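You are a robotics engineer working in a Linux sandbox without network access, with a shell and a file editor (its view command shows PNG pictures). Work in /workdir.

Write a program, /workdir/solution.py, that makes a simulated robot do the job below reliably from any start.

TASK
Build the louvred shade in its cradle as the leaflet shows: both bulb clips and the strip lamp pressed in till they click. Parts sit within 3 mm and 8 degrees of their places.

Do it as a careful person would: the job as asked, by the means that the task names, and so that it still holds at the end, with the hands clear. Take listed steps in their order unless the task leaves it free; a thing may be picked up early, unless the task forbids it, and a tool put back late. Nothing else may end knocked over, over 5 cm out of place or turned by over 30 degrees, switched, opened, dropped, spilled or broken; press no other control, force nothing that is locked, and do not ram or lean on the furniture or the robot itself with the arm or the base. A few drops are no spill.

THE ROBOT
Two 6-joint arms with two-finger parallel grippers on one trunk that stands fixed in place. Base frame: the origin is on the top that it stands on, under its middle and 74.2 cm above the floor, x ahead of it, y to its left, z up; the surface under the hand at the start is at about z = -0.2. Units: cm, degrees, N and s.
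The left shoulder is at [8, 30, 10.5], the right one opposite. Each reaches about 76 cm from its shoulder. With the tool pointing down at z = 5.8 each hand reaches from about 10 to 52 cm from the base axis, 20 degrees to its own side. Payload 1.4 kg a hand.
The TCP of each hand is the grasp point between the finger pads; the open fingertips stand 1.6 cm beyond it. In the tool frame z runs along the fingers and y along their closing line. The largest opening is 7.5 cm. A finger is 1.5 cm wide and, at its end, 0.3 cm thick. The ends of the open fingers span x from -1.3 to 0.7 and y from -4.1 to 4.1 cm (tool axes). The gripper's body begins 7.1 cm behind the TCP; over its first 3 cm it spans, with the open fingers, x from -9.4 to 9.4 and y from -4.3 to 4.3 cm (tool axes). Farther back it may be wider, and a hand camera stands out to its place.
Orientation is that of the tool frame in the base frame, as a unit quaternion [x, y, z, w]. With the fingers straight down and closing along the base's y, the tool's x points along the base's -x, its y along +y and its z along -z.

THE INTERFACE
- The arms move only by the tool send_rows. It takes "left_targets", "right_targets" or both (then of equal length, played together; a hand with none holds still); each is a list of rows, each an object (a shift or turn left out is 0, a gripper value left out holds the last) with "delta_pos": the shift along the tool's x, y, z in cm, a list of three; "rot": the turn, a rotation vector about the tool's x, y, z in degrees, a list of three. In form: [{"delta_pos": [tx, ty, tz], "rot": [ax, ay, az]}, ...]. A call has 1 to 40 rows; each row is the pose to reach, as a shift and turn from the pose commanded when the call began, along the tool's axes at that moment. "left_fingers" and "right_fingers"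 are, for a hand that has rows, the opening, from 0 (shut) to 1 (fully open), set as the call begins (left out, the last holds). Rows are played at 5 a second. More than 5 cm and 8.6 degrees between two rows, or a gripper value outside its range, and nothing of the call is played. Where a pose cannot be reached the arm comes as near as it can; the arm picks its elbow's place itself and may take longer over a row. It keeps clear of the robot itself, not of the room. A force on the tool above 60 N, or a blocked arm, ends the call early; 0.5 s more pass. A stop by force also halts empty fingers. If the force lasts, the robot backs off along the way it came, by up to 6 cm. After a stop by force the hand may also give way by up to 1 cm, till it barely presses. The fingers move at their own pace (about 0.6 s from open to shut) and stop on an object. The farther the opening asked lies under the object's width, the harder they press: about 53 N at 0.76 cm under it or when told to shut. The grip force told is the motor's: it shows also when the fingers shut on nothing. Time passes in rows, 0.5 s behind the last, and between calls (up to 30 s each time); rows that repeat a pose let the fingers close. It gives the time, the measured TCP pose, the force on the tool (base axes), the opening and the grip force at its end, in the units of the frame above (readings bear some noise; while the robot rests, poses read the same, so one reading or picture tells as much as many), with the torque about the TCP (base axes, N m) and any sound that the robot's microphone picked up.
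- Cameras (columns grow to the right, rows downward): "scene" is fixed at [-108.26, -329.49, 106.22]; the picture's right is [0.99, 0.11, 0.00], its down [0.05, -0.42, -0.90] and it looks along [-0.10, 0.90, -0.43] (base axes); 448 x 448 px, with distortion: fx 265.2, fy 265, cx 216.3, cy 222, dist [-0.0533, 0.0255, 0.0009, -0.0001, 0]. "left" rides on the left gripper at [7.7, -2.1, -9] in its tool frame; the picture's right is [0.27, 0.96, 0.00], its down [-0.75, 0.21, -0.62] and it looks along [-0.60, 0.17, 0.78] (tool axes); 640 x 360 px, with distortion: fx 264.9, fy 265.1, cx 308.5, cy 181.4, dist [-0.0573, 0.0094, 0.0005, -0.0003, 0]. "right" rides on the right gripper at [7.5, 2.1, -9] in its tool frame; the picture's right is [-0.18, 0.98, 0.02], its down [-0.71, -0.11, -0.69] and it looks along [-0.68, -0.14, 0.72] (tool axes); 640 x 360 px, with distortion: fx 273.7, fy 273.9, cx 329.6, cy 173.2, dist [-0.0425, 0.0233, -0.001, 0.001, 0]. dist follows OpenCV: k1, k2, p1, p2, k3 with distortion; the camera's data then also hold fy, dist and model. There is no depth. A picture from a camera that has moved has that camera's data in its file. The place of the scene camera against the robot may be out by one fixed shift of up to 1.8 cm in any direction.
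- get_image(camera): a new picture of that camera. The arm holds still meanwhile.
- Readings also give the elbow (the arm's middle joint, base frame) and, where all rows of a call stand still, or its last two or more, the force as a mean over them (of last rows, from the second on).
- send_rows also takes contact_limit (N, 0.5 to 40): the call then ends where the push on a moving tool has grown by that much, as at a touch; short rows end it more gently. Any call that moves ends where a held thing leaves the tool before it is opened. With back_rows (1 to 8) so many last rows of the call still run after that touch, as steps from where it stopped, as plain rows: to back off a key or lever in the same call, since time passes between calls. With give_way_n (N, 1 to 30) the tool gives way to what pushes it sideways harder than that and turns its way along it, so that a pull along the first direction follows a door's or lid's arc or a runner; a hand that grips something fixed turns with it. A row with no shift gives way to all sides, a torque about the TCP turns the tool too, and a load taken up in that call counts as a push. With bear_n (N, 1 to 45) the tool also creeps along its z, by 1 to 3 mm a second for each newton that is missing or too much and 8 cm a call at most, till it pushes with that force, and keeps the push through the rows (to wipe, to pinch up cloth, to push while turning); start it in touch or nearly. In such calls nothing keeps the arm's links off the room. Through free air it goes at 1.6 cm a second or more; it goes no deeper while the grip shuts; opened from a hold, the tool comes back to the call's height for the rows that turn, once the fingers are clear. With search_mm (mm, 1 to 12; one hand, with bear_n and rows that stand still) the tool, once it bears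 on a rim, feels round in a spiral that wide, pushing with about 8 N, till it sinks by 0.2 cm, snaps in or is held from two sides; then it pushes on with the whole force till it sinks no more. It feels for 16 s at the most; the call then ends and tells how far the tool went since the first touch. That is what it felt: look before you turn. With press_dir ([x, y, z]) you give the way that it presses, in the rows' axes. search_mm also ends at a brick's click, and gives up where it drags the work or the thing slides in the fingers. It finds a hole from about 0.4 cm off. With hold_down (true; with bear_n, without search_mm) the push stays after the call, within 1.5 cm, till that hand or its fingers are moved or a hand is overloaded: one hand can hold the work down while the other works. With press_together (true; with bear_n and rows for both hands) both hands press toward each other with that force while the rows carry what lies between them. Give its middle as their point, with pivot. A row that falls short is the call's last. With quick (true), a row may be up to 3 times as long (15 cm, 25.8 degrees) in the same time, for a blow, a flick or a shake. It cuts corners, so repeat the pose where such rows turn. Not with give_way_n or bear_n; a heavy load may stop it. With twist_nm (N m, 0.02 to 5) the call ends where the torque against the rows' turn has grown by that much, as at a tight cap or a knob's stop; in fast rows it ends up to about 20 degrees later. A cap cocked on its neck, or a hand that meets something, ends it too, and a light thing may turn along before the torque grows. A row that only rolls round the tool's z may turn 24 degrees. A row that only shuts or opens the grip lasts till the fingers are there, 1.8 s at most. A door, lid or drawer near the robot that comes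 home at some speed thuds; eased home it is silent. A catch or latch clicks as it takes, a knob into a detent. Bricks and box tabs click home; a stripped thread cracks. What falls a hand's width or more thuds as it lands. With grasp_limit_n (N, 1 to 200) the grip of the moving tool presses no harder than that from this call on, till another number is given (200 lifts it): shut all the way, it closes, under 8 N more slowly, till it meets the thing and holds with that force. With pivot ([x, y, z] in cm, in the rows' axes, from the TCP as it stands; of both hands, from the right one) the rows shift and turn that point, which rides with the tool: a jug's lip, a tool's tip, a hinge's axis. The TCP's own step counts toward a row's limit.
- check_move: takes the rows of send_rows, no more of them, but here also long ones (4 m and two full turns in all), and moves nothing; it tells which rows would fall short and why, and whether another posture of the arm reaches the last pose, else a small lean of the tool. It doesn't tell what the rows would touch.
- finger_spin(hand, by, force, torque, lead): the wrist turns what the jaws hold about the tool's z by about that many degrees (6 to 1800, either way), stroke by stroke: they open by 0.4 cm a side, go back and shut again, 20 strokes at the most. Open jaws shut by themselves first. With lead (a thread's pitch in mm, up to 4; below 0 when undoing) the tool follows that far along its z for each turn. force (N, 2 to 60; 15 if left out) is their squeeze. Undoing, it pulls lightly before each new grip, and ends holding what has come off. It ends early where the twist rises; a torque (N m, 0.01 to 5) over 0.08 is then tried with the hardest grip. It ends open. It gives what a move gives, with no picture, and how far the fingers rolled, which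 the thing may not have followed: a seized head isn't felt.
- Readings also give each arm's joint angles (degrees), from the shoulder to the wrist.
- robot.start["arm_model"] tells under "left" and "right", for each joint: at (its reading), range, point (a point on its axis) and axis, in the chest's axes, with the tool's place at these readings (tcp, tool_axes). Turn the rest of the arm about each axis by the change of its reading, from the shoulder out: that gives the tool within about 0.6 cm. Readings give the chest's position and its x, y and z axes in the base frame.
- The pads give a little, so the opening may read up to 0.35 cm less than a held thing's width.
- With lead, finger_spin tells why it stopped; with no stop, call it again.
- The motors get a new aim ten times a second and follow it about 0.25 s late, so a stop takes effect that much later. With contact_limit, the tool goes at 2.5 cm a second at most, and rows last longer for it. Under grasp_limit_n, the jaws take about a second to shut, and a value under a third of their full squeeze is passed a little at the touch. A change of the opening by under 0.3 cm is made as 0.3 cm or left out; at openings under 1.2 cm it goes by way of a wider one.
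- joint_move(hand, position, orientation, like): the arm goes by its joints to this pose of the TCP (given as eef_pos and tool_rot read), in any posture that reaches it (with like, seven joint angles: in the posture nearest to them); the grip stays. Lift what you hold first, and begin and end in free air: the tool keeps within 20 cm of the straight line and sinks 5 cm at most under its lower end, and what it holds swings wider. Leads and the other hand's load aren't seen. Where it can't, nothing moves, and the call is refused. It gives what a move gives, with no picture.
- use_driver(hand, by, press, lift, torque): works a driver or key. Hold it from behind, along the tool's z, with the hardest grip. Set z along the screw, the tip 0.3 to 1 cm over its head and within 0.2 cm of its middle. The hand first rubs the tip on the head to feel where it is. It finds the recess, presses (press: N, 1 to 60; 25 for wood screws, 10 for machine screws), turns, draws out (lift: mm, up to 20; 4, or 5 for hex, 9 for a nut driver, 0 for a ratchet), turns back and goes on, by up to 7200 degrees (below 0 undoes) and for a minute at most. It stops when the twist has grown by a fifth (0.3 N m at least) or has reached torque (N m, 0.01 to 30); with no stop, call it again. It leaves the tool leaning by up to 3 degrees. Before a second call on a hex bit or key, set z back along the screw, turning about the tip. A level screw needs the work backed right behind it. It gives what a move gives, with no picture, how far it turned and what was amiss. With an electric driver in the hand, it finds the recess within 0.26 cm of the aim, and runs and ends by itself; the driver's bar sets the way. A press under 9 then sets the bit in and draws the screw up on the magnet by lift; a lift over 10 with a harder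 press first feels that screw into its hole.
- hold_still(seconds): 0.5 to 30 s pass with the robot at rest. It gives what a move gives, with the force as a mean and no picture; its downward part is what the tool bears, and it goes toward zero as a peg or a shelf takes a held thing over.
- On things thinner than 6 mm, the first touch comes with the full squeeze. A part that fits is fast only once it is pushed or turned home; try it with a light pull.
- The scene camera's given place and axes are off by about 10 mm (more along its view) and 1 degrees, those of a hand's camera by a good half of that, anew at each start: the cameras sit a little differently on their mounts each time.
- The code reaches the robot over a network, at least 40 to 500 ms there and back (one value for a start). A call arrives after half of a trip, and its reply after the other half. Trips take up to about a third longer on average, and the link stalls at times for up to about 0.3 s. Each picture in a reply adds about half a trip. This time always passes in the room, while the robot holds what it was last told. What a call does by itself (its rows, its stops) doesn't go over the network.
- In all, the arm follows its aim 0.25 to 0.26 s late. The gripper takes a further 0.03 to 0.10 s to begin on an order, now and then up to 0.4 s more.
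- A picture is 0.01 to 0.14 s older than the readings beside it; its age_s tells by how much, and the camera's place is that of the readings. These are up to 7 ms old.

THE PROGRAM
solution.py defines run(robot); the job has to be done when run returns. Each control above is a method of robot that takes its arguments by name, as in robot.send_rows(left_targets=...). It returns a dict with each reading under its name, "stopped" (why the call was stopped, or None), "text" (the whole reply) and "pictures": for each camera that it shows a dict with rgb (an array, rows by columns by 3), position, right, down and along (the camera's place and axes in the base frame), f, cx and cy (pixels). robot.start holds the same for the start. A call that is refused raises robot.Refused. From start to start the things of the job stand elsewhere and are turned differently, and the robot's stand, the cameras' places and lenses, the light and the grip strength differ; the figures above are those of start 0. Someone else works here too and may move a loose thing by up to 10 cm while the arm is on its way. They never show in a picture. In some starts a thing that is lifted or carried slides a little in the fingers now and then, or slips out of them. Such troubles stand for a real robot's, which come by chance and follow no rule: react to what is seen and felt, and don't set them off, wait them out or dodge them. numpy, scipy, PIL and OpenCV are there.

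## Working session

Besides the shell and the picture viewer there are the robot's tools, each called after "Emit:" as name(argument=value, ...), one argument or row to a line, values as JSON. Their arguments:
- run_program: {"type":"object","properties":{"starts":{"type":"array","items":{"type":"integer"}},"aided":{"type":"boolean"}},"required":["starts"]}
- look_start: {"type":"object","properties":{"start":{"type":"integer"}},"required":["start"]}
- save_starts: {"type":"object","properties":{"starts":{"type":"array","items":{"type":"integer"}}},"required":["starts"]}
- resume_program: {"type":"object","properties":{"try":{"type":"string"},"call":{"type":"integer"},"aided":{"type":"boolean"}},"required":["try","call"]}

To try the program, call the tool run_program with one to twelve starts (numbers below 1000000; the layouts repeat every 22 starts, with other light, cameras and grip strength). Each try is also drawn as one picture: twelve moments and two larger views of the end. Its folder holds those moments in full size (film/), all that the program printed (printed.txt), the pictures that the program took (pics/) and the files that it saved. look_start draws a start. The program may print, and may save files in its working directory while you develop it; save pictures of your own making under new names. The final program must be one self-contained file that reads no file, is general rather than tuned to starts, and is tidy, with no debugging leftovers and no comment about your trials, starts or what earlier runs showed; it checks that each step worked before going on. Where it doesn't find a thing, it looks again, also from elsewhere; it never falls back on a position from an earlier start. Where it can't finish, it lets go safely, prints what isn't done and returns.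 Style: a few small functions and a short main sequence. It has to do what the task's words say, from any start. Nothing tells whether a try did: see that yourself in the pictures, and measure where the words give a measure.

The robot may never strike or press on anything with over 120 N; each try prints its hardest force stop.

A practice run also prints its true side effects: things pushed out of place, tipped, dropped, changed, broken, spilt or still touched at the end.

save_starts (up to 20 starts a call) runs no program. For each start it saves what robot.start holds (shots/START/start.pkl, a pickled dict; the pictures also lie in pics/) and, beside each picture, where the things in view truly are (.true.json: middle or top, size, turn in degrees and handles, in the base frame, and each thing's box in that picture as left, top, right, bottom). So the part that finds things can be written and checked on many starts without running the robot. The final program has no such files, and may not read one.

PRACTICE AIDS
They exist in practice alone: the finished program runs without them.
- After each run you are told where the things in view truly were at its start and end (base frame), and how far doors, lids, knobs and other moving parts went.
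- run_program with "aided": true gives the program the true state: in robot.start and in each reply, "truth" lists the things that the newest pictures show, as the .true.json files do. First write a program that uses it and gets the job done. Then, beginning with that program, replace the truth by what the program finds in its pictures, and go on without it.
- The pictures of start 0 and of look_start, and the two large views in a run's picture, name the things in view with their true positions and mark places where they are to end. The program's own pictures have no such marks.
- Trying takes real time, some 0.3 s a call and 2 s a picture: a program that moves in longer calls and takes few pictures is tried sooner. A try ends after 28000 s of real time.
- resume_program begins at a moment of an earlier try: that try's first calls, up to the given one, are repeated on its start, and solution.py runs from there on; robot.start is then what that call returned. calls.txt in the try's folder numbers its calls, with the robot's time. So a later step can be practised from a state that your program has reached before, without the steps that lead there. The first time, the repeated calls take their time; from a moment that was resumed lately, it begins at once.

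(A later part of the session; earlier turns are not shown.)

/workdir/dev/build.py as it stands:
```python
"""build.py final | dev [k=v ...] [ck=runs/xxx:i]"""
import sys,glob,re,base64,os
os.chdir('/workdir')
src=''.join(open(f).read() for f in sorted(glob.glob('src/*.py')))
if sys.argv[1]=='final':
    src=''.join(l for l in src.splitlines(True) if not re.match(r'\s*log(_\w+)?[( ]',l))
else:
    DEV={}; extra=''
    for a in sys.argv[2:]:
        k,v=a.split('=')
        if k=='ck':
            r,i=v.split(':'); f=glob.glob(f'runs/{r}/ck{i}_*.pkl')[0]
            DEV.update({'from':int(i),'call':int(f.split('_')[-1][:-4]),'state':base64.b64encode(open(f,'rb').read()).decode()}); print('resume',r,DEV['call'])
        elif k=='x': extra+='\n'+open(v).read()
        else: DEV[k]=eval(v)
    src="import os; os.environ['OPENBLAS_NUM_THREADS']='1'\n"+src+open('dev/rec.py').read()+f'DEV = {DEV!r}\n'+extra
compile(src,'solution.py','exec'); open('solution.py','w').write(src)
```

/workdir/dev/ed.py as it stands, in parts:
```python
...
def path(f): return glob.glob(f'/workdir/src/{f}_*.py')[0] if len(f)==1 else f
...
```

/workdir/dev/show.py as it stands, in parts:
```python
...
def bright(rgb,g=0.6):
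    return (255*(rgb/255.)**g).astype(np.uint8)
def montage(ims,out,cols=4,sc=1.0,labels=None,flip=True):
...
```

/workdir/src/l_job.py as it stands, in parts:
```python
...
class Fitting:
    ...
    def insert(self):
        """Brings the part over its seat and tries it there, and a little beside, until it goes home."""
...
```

View /workdir/pics/m.png

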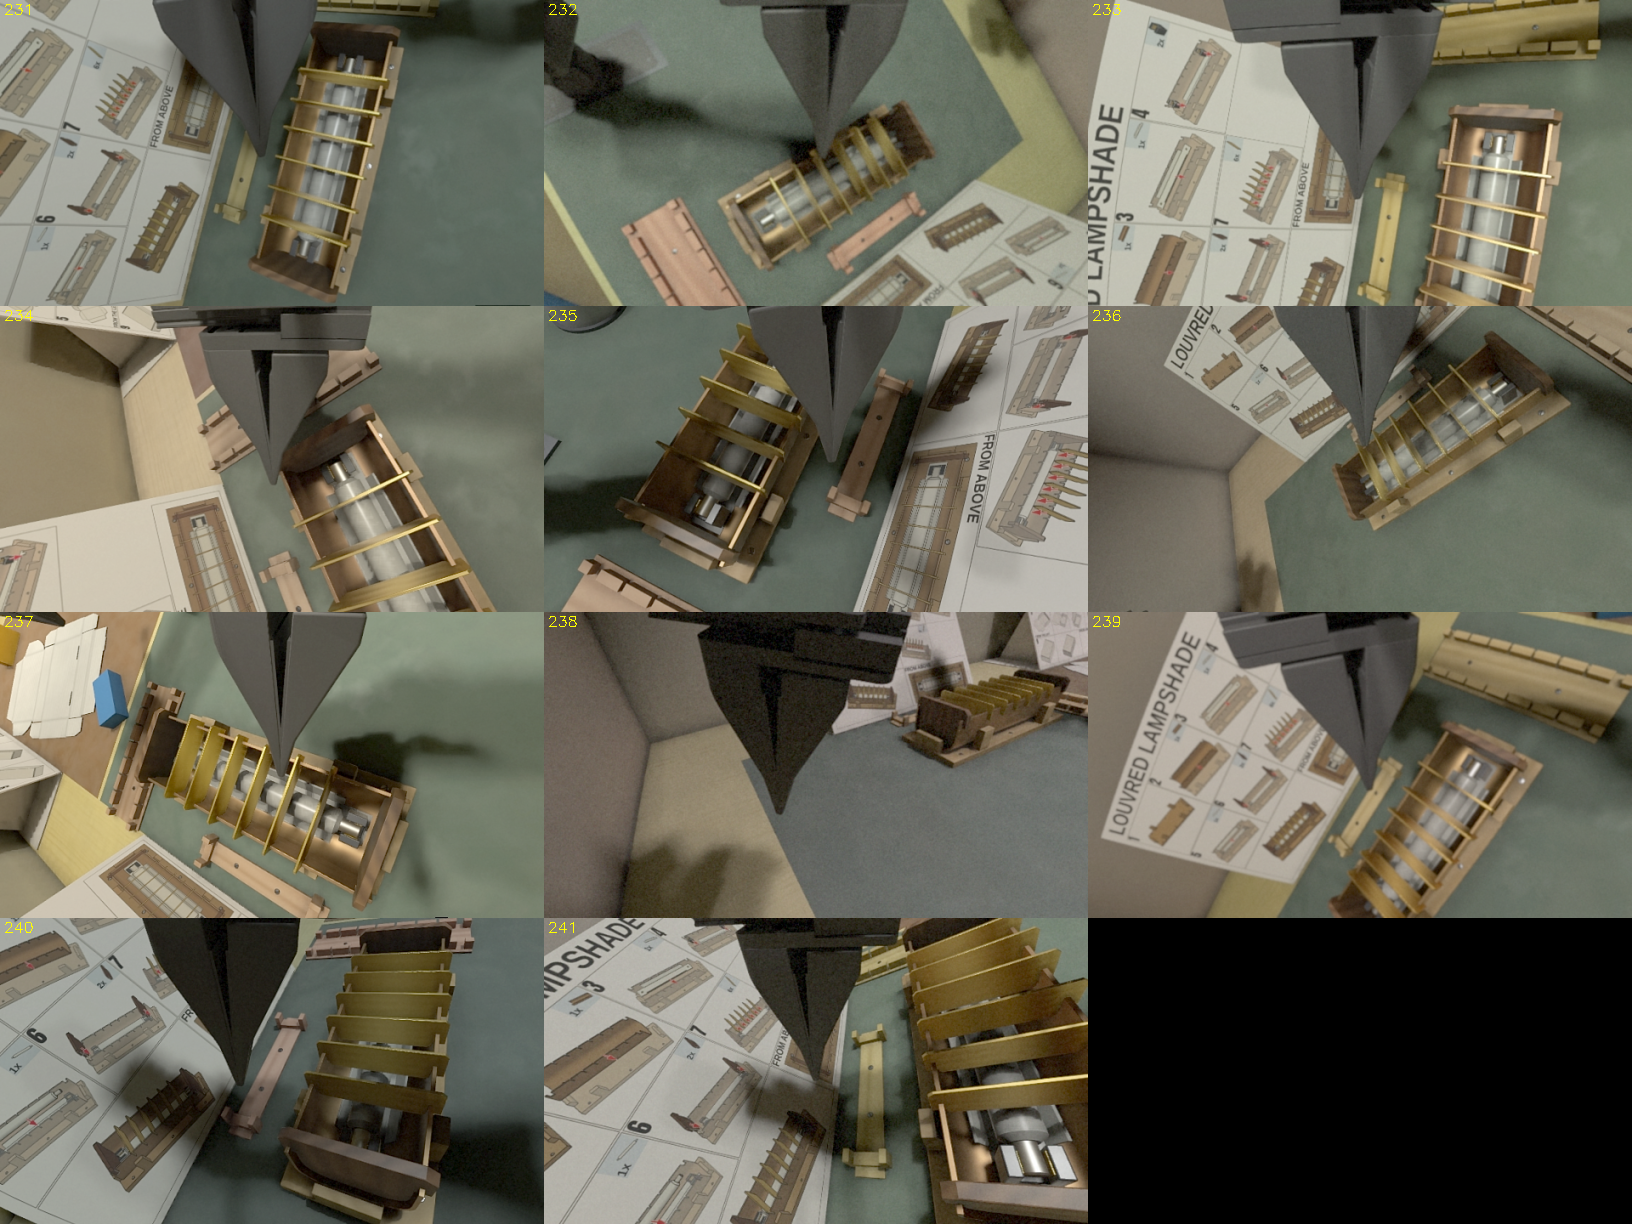

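```bash
cd /workdir && dev/l 049_start221 162 200; python - <<'EOF'
import sys,glob,os,cv2,numpy as np
sys.path.insert(0,'/workdir/dev')
from show import *
ims=[];lab=[]
for d,ks in (('052_start238',(1,3,4)),('052_start232',(1,3,4))):
    fs=sorted(glob.glob('runs/'+d+'/pics/*.png'),key=lambda f:int(os.path.basename(f).split('_')[0]))
    for k in ks: ims.append(cv2.resize(bright(cv2.imread(fs[-k])[...,::-1].copy()),None,fx=.85,fy=.85,interpolation=cv2.INTER_AREA)[::-1,::-1]); lab.append(d[-3:])
montage(ims,'/workdir/pics/m.png',3,1,lab,flip=False)
EOF
python dev/build.py dev to=2
```

```text
162 lined 2 [0 0 0 -.5 1.4 -.2] 1.65
163 peck [.10 .17 1.26 .6 -.9 -.7] T(.12 .19 1.30 y-1 t1)
167   view reflector [.58 .58 .52] [.56 .62 .63] [.61 .40 .23]
167 in hand = [-.09 .06 1.76 -.2 -.1 -.1] T(-.09 .11 1.80 y0 t0)
171 lined 4 [.04 .02 0 1.0 1.1 -.2] 1.76
172 peck [.17 -.13 .64 -1.4 -1.2 .3] T(0 0 .70 y0 t2)
173 down [.13 -.13 .69 0 -.3 .2] T(-.01 -.10 .70 y0 t0)
182 check reflector 2 [.57 .39] [-.08 -.04 -.03] T(0 0 0 y0 t0)
182 === 2 clip cpu 5
182 END cpu 5
```

View /workdir/pics/m.png

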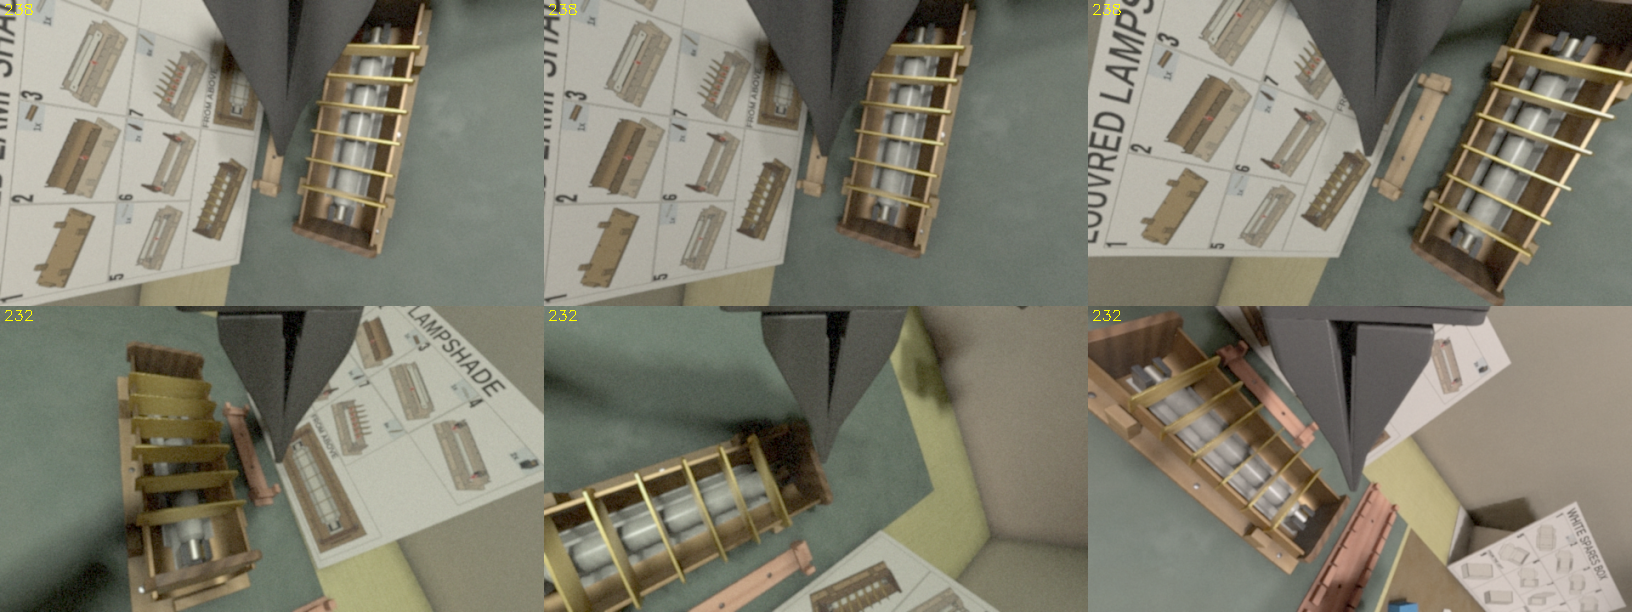

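Emit:
run_program(
  starts=[231,240],
  aided=true,
)

```text
start 231: the program ran to its end; ended at 383 s after 182 calls; force stops 0; side effects: the hand isn't clear of tr trough; picture: runs/053_start231/film.png
truly, at the start (base frame, cm): slotted trough middle [31.6, 22.9, 2.7], turned 28.0 degrees; reflector strip middle [25.1, -8.5, 0.6], turned -106.0 degrees; brass louvre middle [31.8, -32.3, 1.8], turned -6.0 degrees; brass louvre middle [34.9, -32.7, 1.8], turned -6.0 degrees; brass louvre middle [37.9, -33.0, 1.8], turned -6.0 degrees; brass louvre middle [40.7, -33.2, 1.8], turned -6.0 degrees; brass louvre middle [43.8, -33.6, 1.8], turned -6.0 degrees; brass louvre middle [46.6, -33.8, 1.8], turned -6.0 degrees; walnut end cheek middle [28.9, -32.0, 3.6], turned -6.0 degrees; walnut end cheek middle [49.7, -34.1, 3.6], turned -6.0 degrees; bulb clip middle [26.8, -23.2, 0.8], turned 136.0 degrees; bulb clip middle [44.7, -23.0, 0.8], turned 98.0 degrees; strip lamp middle [49.3, 13.8, 1.2], turned 90.0 degrees; dimmer packet middle [31.8, -52.1, 1.3], turned -10.0 degrees; leaflet middle [64.5, -6.9, 13.2], turned -95.0 degrees; white spares box inner wall middle [28.9, -61.2, 0.1], turned to 0.0 degrees (shut 90.0, open 0.0)
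truly, at the end (base frame, cm): slotted trough middle [38.2, -8.8, 3.9], turned -96.0 degrees; reflector strip middle [38.2, -8.8, 2.1], turned -96.0 degrees; brass louvre middle [31.8, -32.3, 1.8], turned -6.0 degrees; brass louvre middle [34.9, -32.7, 1.8], turned -6.0 degrees; brass louvre middle [37.9, -33.0, 1.8], turned -6.0 degrees; brass louvre middle [40.7, -33.2, 1.8], turned -6.0 degrees; brass louvre middle [43.8, -33.6, 1.8], turned -6.0 degrees; brass louvre middle [46.6, -33.8, 1.8], turned -6.0 degrees; walnut end cheek middle [28.9, -32.0, 3.6], turned -6.0 degrees; walnut end cheek middle [49.7, -34.1, 3.6], turned -6.0 degrees; bulb clip middle [21.0, -28.5, 0.8], turned 92.0 degrees; bulb clip middle [18.4, 5.0, 0.8], turned 92.0 degrees; strip lamp middle [49.3, 13.8, 1.2], turned 90.0 degrees; dimmer packet middle [31.8, -52.1, 1.3], turned -10.0 degrees; leaflet middle [64.5, -6.9, 13.2], turned -95.0 degrees; white spares box inner wall middle [28.9, -61.2, 0.1], turned to 0.0 degrees (shut 90.0, open 0.0)
truly, parts that move: white spares box inner wall turns from 90 (shut) to 0 (open) degrees: 0 at the start, 0 to 0 on the way, 0 at the end; white spares box right front ear turns from 90 (shut) to 0 (open) degrees: -0 at the start, -0 to -0 on the way, -0 at the end; white spares box wall top turns from 90 (shut) to 0 (open) degrees: 0 at the start, 0 to 0 on the way, 0 at the end; white spares box front wall turns from 90 (shut) to 0 (open) degrees: -0 at the start, -0 to -0 on the way, -0 at the end
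reflector: it is not where it was
end of the test

start 240: the program ran to its end; ended at 321 s after 143 calls; force stops 0; side effects: the hand isn't clear of tr trough; picture: runs/053_start240/film.png
truly, at the start (base frame, cm): slotted trough middle [26.7, 56.7, 2.0], turned 20.0 degrees; reflector strip middle [18.3, 34.5, 0.0], turned -97.0 degrees; brass louvre middle [30.5, 10.2, 1.1], turned 7.0 degrees; brass louvre middle [33.5, 10.5, 1.1], turned 7.0 degrees; brass louvre middle [36.4, 10.9, 1.1], turned 7.0 degrees; brass louvre middle [39.1, 11.2, 1.1], turned 7.0 degrees; brass louvre middle [42.0, 11.5, 1.1], turned 7.0 degrees; brass louvre middle [44.8, 11.9, 1.1], turned 7.0 degrees; walnut end cheek middle [27.5, 11.0, 2.9], turned 3.0 degrees; walnut end cheek middle [47.8, 12.2, 2.9], turned 7.0 degrees; bulb clip middle [26.7, 0.0, 0.2], turned 141.0 degrees; bulb clip middle [23.4, 3.7, 0.2], turned -123.0 degrees; strip lamp middle [42.7, 38.8, 1.5], turned -83.0 degrees; white spares box front wall middle [34.0, -24.8, -0.5], turned to -0.0 degrees (shut 90.0, open 0.0); white spares box middle [33.8, -33.8, -0.5], turned 178.0 degrees; white spares box left front ear middle [47.0, -24.9, -0.5], turned to -0.0 degrees (shut 90.0, open 0.0)
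truly, at the end (base frame, cm): slotted trough middle [31.5, 34.4, 3.2], turned -83.0 degrees; reflector strip middle [31.4, 34.4, 1.4], turned -83.0 degrees; brass louvre middle [30.5, 10.2, 1.1], turned 7.0 degrees; brass louvre middle [33.5, 10.5, 1.1], turned 7.0 degrees; brass louvre middle [36.4, 10.9, 1.1], turned 7.0 degrees; brass louvre middle [39.1, 11.2, 1.1], turned 7.0 degrees; brass louvre middle [42.0, 11.5, 1.1], turned 7.0 degrees; brass louvre middle [44.8, 11.9, 1.1], turned 7.0 degrees; walnut end cheek middle [27.5, 11.0, 2.9], turned 3.0 degrees; walnut end cheek middle [47.8, 12.2, 2.9], turned 7.0 degrees; bulb clip middle [26.7, 0.0, 0.2], turned 141.0 degrees; bulb clip middle [23.4, 3.7, 0.2], turned -123.0 degrees; strip lamp middle [42.7, 38.8, 1.5], turned -83.0 degrees; white spares box right side middle [20.7, -33.4, -0.5], turned to 0.0 degrees (shut 90.0, open 0.0); white spares box right back ear middle [20.5, -42.4, -0.5], turned to 0.0 degrees (shut 90.0, open 0.0); white spares box middle [33.8, -33.8, -0.5], turned 178.0 degrees
truly, parts that move: white spares box front wall turns from 90 (shut) to 0 (open) degrees: -0 at the start, -0 to -0 on the way, -0 at the end; white spares box left front ear turns from 90 (shut) to 0 (open) degrees: -0 at the start, -0 to -0 on the way, -0 at the end; white spares box right side turns from 90 (shut) to 0 (open) degrees: 0 at the start, 0 to 0 on the way, 0 at the end; white spares box right front ear turns from 90 (shut) to 0 (open) degrees: -0 at the start, -0 to -0 on the way, -0 at the end; white spares box right back ear turns from 90 (shut) to 0 (open) degrees: 0 at the start, 0 to 0 on the way, 0 at the end; white spares box wall top turns from 90 (shut) to 0 (open) degrees: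 0 at the start, 0 to 0 on the way, 0 at the end; white spares box inner wall turns from 90 (shut) to 0 (open) degrees: 0 at the start, 0 to 0 on the way, 0 at the end
end of the test
```

```bash
cd /workdir && cp bak/solution_052.py solution.py; for s in 231 240; do grep "cradle \[" runs/053_start$s/log.txt; sed -n '/=== 1 /,/=== 2 /p' runs/053_start$s/log.txt | grep -v "lined\|TEXT" | sed 's/-0\.00/0/g; s/0\.00/0/g; s/-0\.0\b/0/g; s/\b0\.0\b/0/g; s/\b0\./\./g; s/ \[\]//; s/\[0 0 0 0 0 0\]/=/' | cut -c1-130 | head -64; done
```

```text
66 cradle [37.75 -8.64 -0.00 -0.0 0.0 -95.5] 0.99 [-3.18 15.45 0.00 0.0 0.0 0.0]
132 === 1 reflector cpu 67
132 plan 0 right 29.16 29.16 6.94 [37.68 -8.35 2.17 .4 -.1 84.6] cpu 68
136   view reflector [.16 .14 0] .09
136 TROUBLE it is not where it was
136 scan 7 [2.34 2.46 4.40]
153 find reflector .73 .38 [18.05 -11.29 .72]
153 plan 0 left 47.62 47.62 6.94 [37.68 -8.36 2.16 .4 -.1 84.6] cpu 73
156   view reflector [.62 .59 .55]
156 seen [-.01 -.03 0 0 0 0]
158   view reflector [.58 .54 .50]
160 grip [.03 .02 -.02 -.3 -.2 0] 4.77 4.94
161 load .82
162   view reflector [.50 .52 .48]
162 in hand [0 0 0 -.1 0 .3]
162 route 8 0
165   view reflector [.51 .51 .47] [.56 .46 .63] [.48 .38 .64]
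165 in hand = [-.18 -.25 6.22 -.3 .5 -.2] T(-.29 -.27 6.31 y0 t1)
169   view reflector [.64 .61 .57] [.52 .52 .42] [.73 .35 .64]
169 in hand = [.18 .06 1.95 -.1 -.3 0] T(.09 .11 2.02 y0 t1)
175 peck [-.02 .01 .86 -1.0 .8 .1] T(-.10 0 .81 y0 t2)
176 down [.03 .06 1.04 0 -.1 .1] T(0 0 1.01 y0 t0)
182 check reflector 2 [.66 .46] [.06 -.02 -.09] T(0 0 .01 y0 t0)
182 === 2 clip cpu 75
66 cradle [30.26 34.73 -0.00 -0.0 0.0 -82.7] 0.96 [-1.63 14.09 0.00 0.0 -0.0 0.0]
102 === 1 reflector cpu 63
102 plan 0 left 59.07 59.07 6.79 [30.15 34.78 2.10 0 -.2 97.6] cpu 63
102 route 13 0
105   view reflector [.43 .41 .36] .35
105 seen [-.04 .02 0 0 0 0]
107   view reflector [.41 .37 .33] .31
109 grip [-.12 .03 .06 0 .1 0] 4.62 4.79
110 load .96
111   view reflector [.40 .33 .28] .31
111 in hand =
114   view reflector [.30 .20 .21] .19 [.30 .42 .59] [0 .15 .40]
114 in hand = [.34 .15 6.56 .3 .3 .4] T(.33 .08 6.56 y0 t1)
118   view reflector [.30 .36 .34] .28 [.35 .40 .66] [.29 .10 .36]
118 in hand [-.02 .05 .01 -.3 0 .6] [.07 -.11 1.63 -.6 .4 -1.3] T(.10 -.01 1.76 y-1 t0)
122 peck [-.16 -.02 .92 -1.9 .4 .4] T(.01 .09 1.06 y1 t1)
126   view reflector [.28 .43 .37] .26 [.43 .48 .64] [.30 .10 .38]
126 in hand [-.06 .03 0 .3 .1 -.1] [.15 -.25 1.75 .2 -.4 .1] T(.18 -.22 1.76 y0 t1)
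129 peck [-.05 .03 .62 -.9 -.2 0] T(0 0 .66 y0 t1)
130 down [-.02 -.03 .65 -.1 0 .1] T(0 0 .66 y0 t0)
143 check reflector 2 [.47 .32] [-.07 -.03 .05] T(-.02 -.10 -.04 y0 t0)
143 === 2 clip cpu 68
```

```bash
cd /workdir && cat dev/w.py; for s in 231 240; do awk '$4=="get_image" && $1>95 && $1<300 {printf $1" "}' runs/052_start$s/calls.txt; echo; done
```

```text
"""w.py rundir n n n ... [z=0.5] [cols=4]: raw pictures of a run without a log"""
import sys,glob,os,cv2,numpy as np
sys.path.insert(0,'/workdir/dev')
from show import *
d=glob.glob('/workdir/runs/'+sys.argv[1]+'*')[0]; o=dict(z=.6,cols=4); ims=[];lab=[]
for a in sys.argv[2:]:
    if '=' in a: o[a.split('=')[0]]=eval(a.split('=')[1])
for a in sys.argv[2:]:
    if '=' in a: continue
    f=glob.glob(f'{d}/pics/{int(a):03d}_*.png')[0]
    im=cv2.resize(bright(cv2.imread(f)[...,::-1].copy()),None,fx=o['z'],fy=o['z'],interpolation=cv2.INTER_AREA)[::-1,::-1]
    ims.append(im); lab.append(os.path.basename(f)[:-4])
montage(ims,'/workdir/pics/m.png',o['cols'],1,lab,flip=False)
96 102 106 108 112 114 115 118 119 127 128 132 134 138 140 141 144 145 152 153 159 160 171 172 177 178 184 185 192 193 201 202 208 209 216 217 228 234 238 241 243 245 247 249 251 254 256 260 262 263 266 267 280 281 284 286 290 292 298 
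102 103 106 108 112 114 115 118 119 125 126 137 138 145 146 152 153 162 163 174 175 181 182 188 189 196 197 204 210 213 215 217 219 221 223 225 227 229 233 236 237 240 241 257 258 261 263 267 269 275 279 281 285 287 288 291 292 
```

```bash
cd /workdir && python - <<'EOF'
import sys,glob,os,cv2,numpy as np
sys.path.insert(0,'/workdir/dev')
from show import *
ims=[];lab=[]
for d,ns in (('052_start231',(134,138,144,145,216,217)),('052_start240',(108,112,118,119,196,197))):
    fs=sorted(glob.glob('runs/'+d+'/pics/*.png'),key=lambda f:int(os.path.basename(f).split('_')[0]))
    cs=[int(l.split()[0]) for l in open('runs/'+d+'/calls.txt') if 'get_image' in l]
    for n in ns: f=fs[cs.index(n)-len(cs)]; ims.append(cv2.resize(bright(cv2.imread(f)[...,::-1].copy()),None,fx=.9,fy=.9,interpolation=cv2.INTER_AREA)[::-1,::-1]); lab.append(f'{d[-3:]} {n}')
montage(ims,'/workdir/pics/m.png',3,1,lab,flip=False)
EOF
```

```text
(no output)
```

View /workdir/pics/m.png

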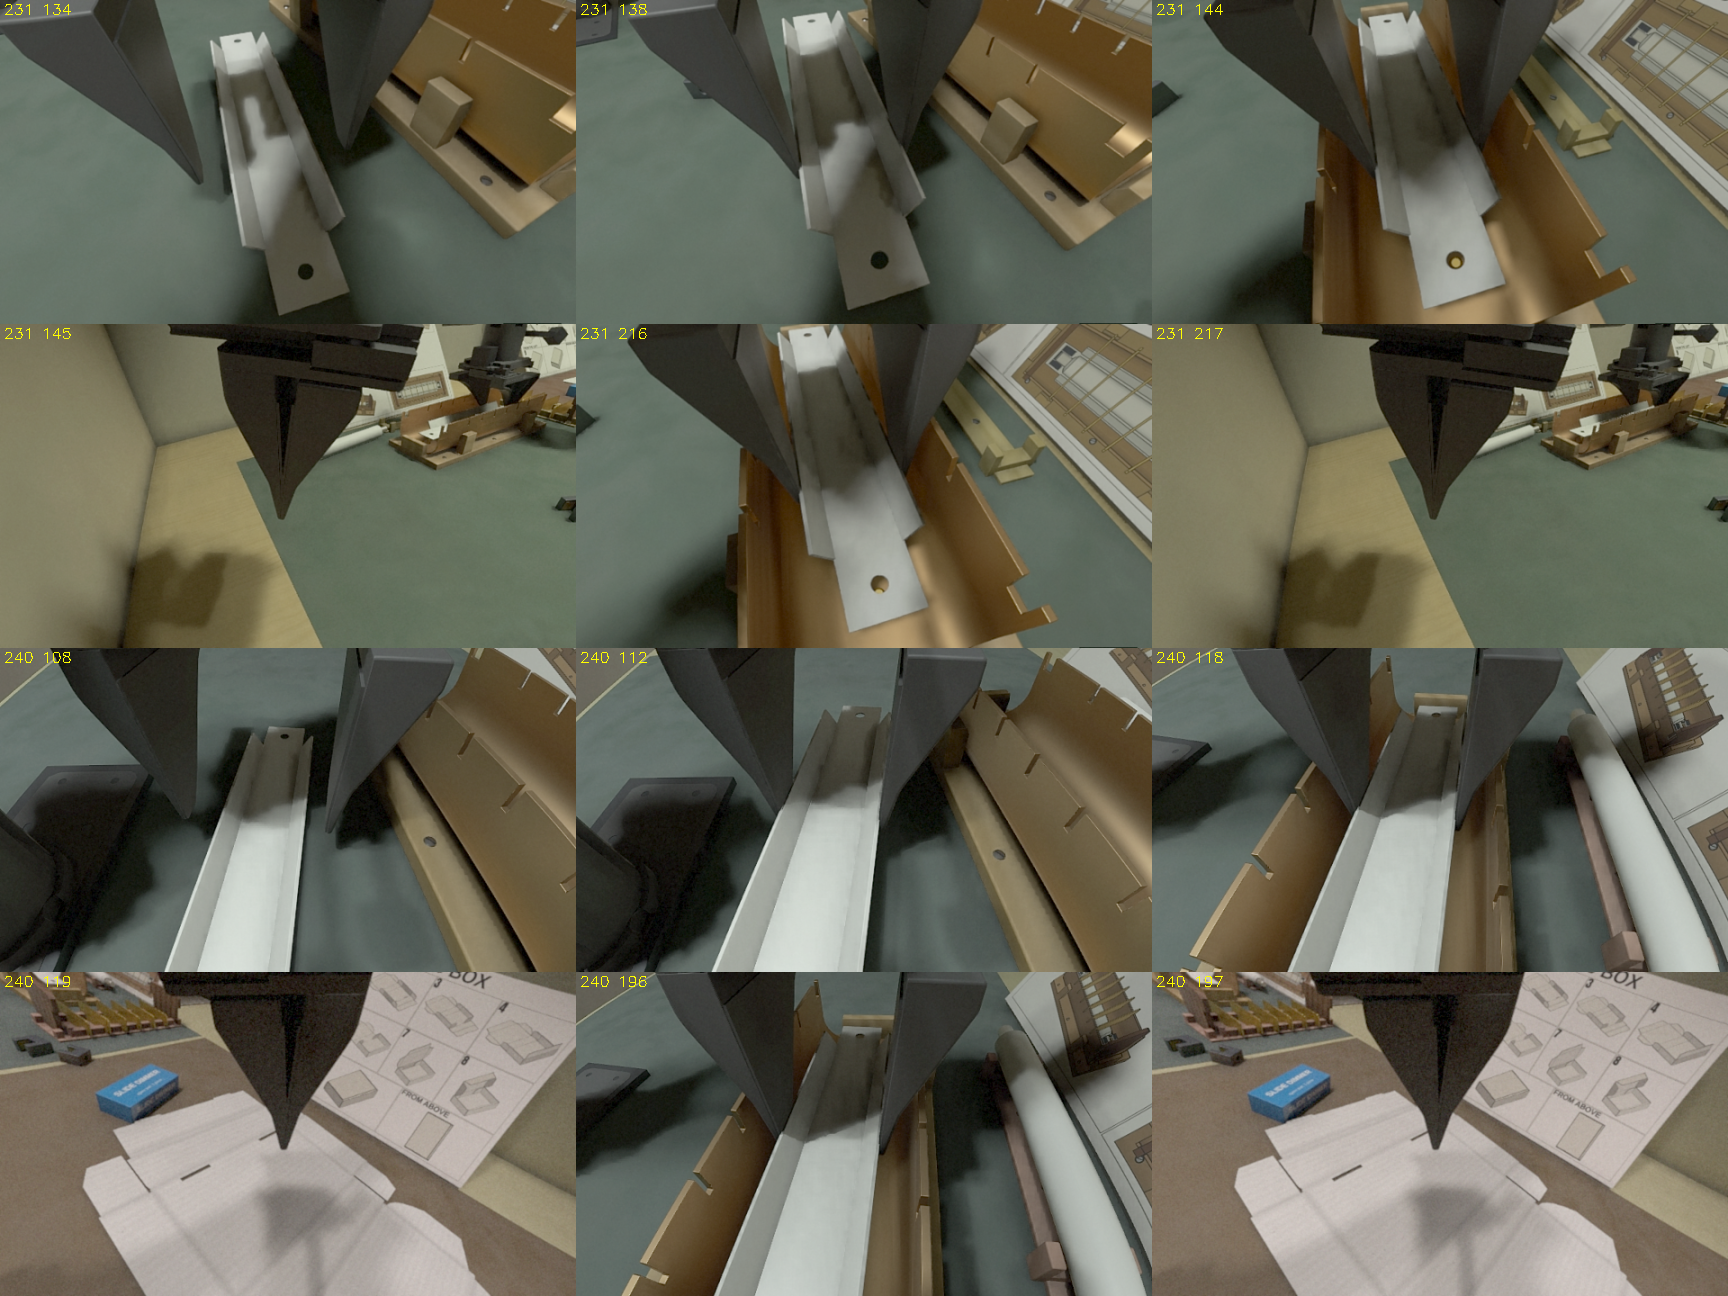

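```bash
cd /workdir && python dev/build.py final && cmp solution.py bak/solution_052.py && echo "solution.py is the final build 052"
```

```text
solution.py is the final build 052
```

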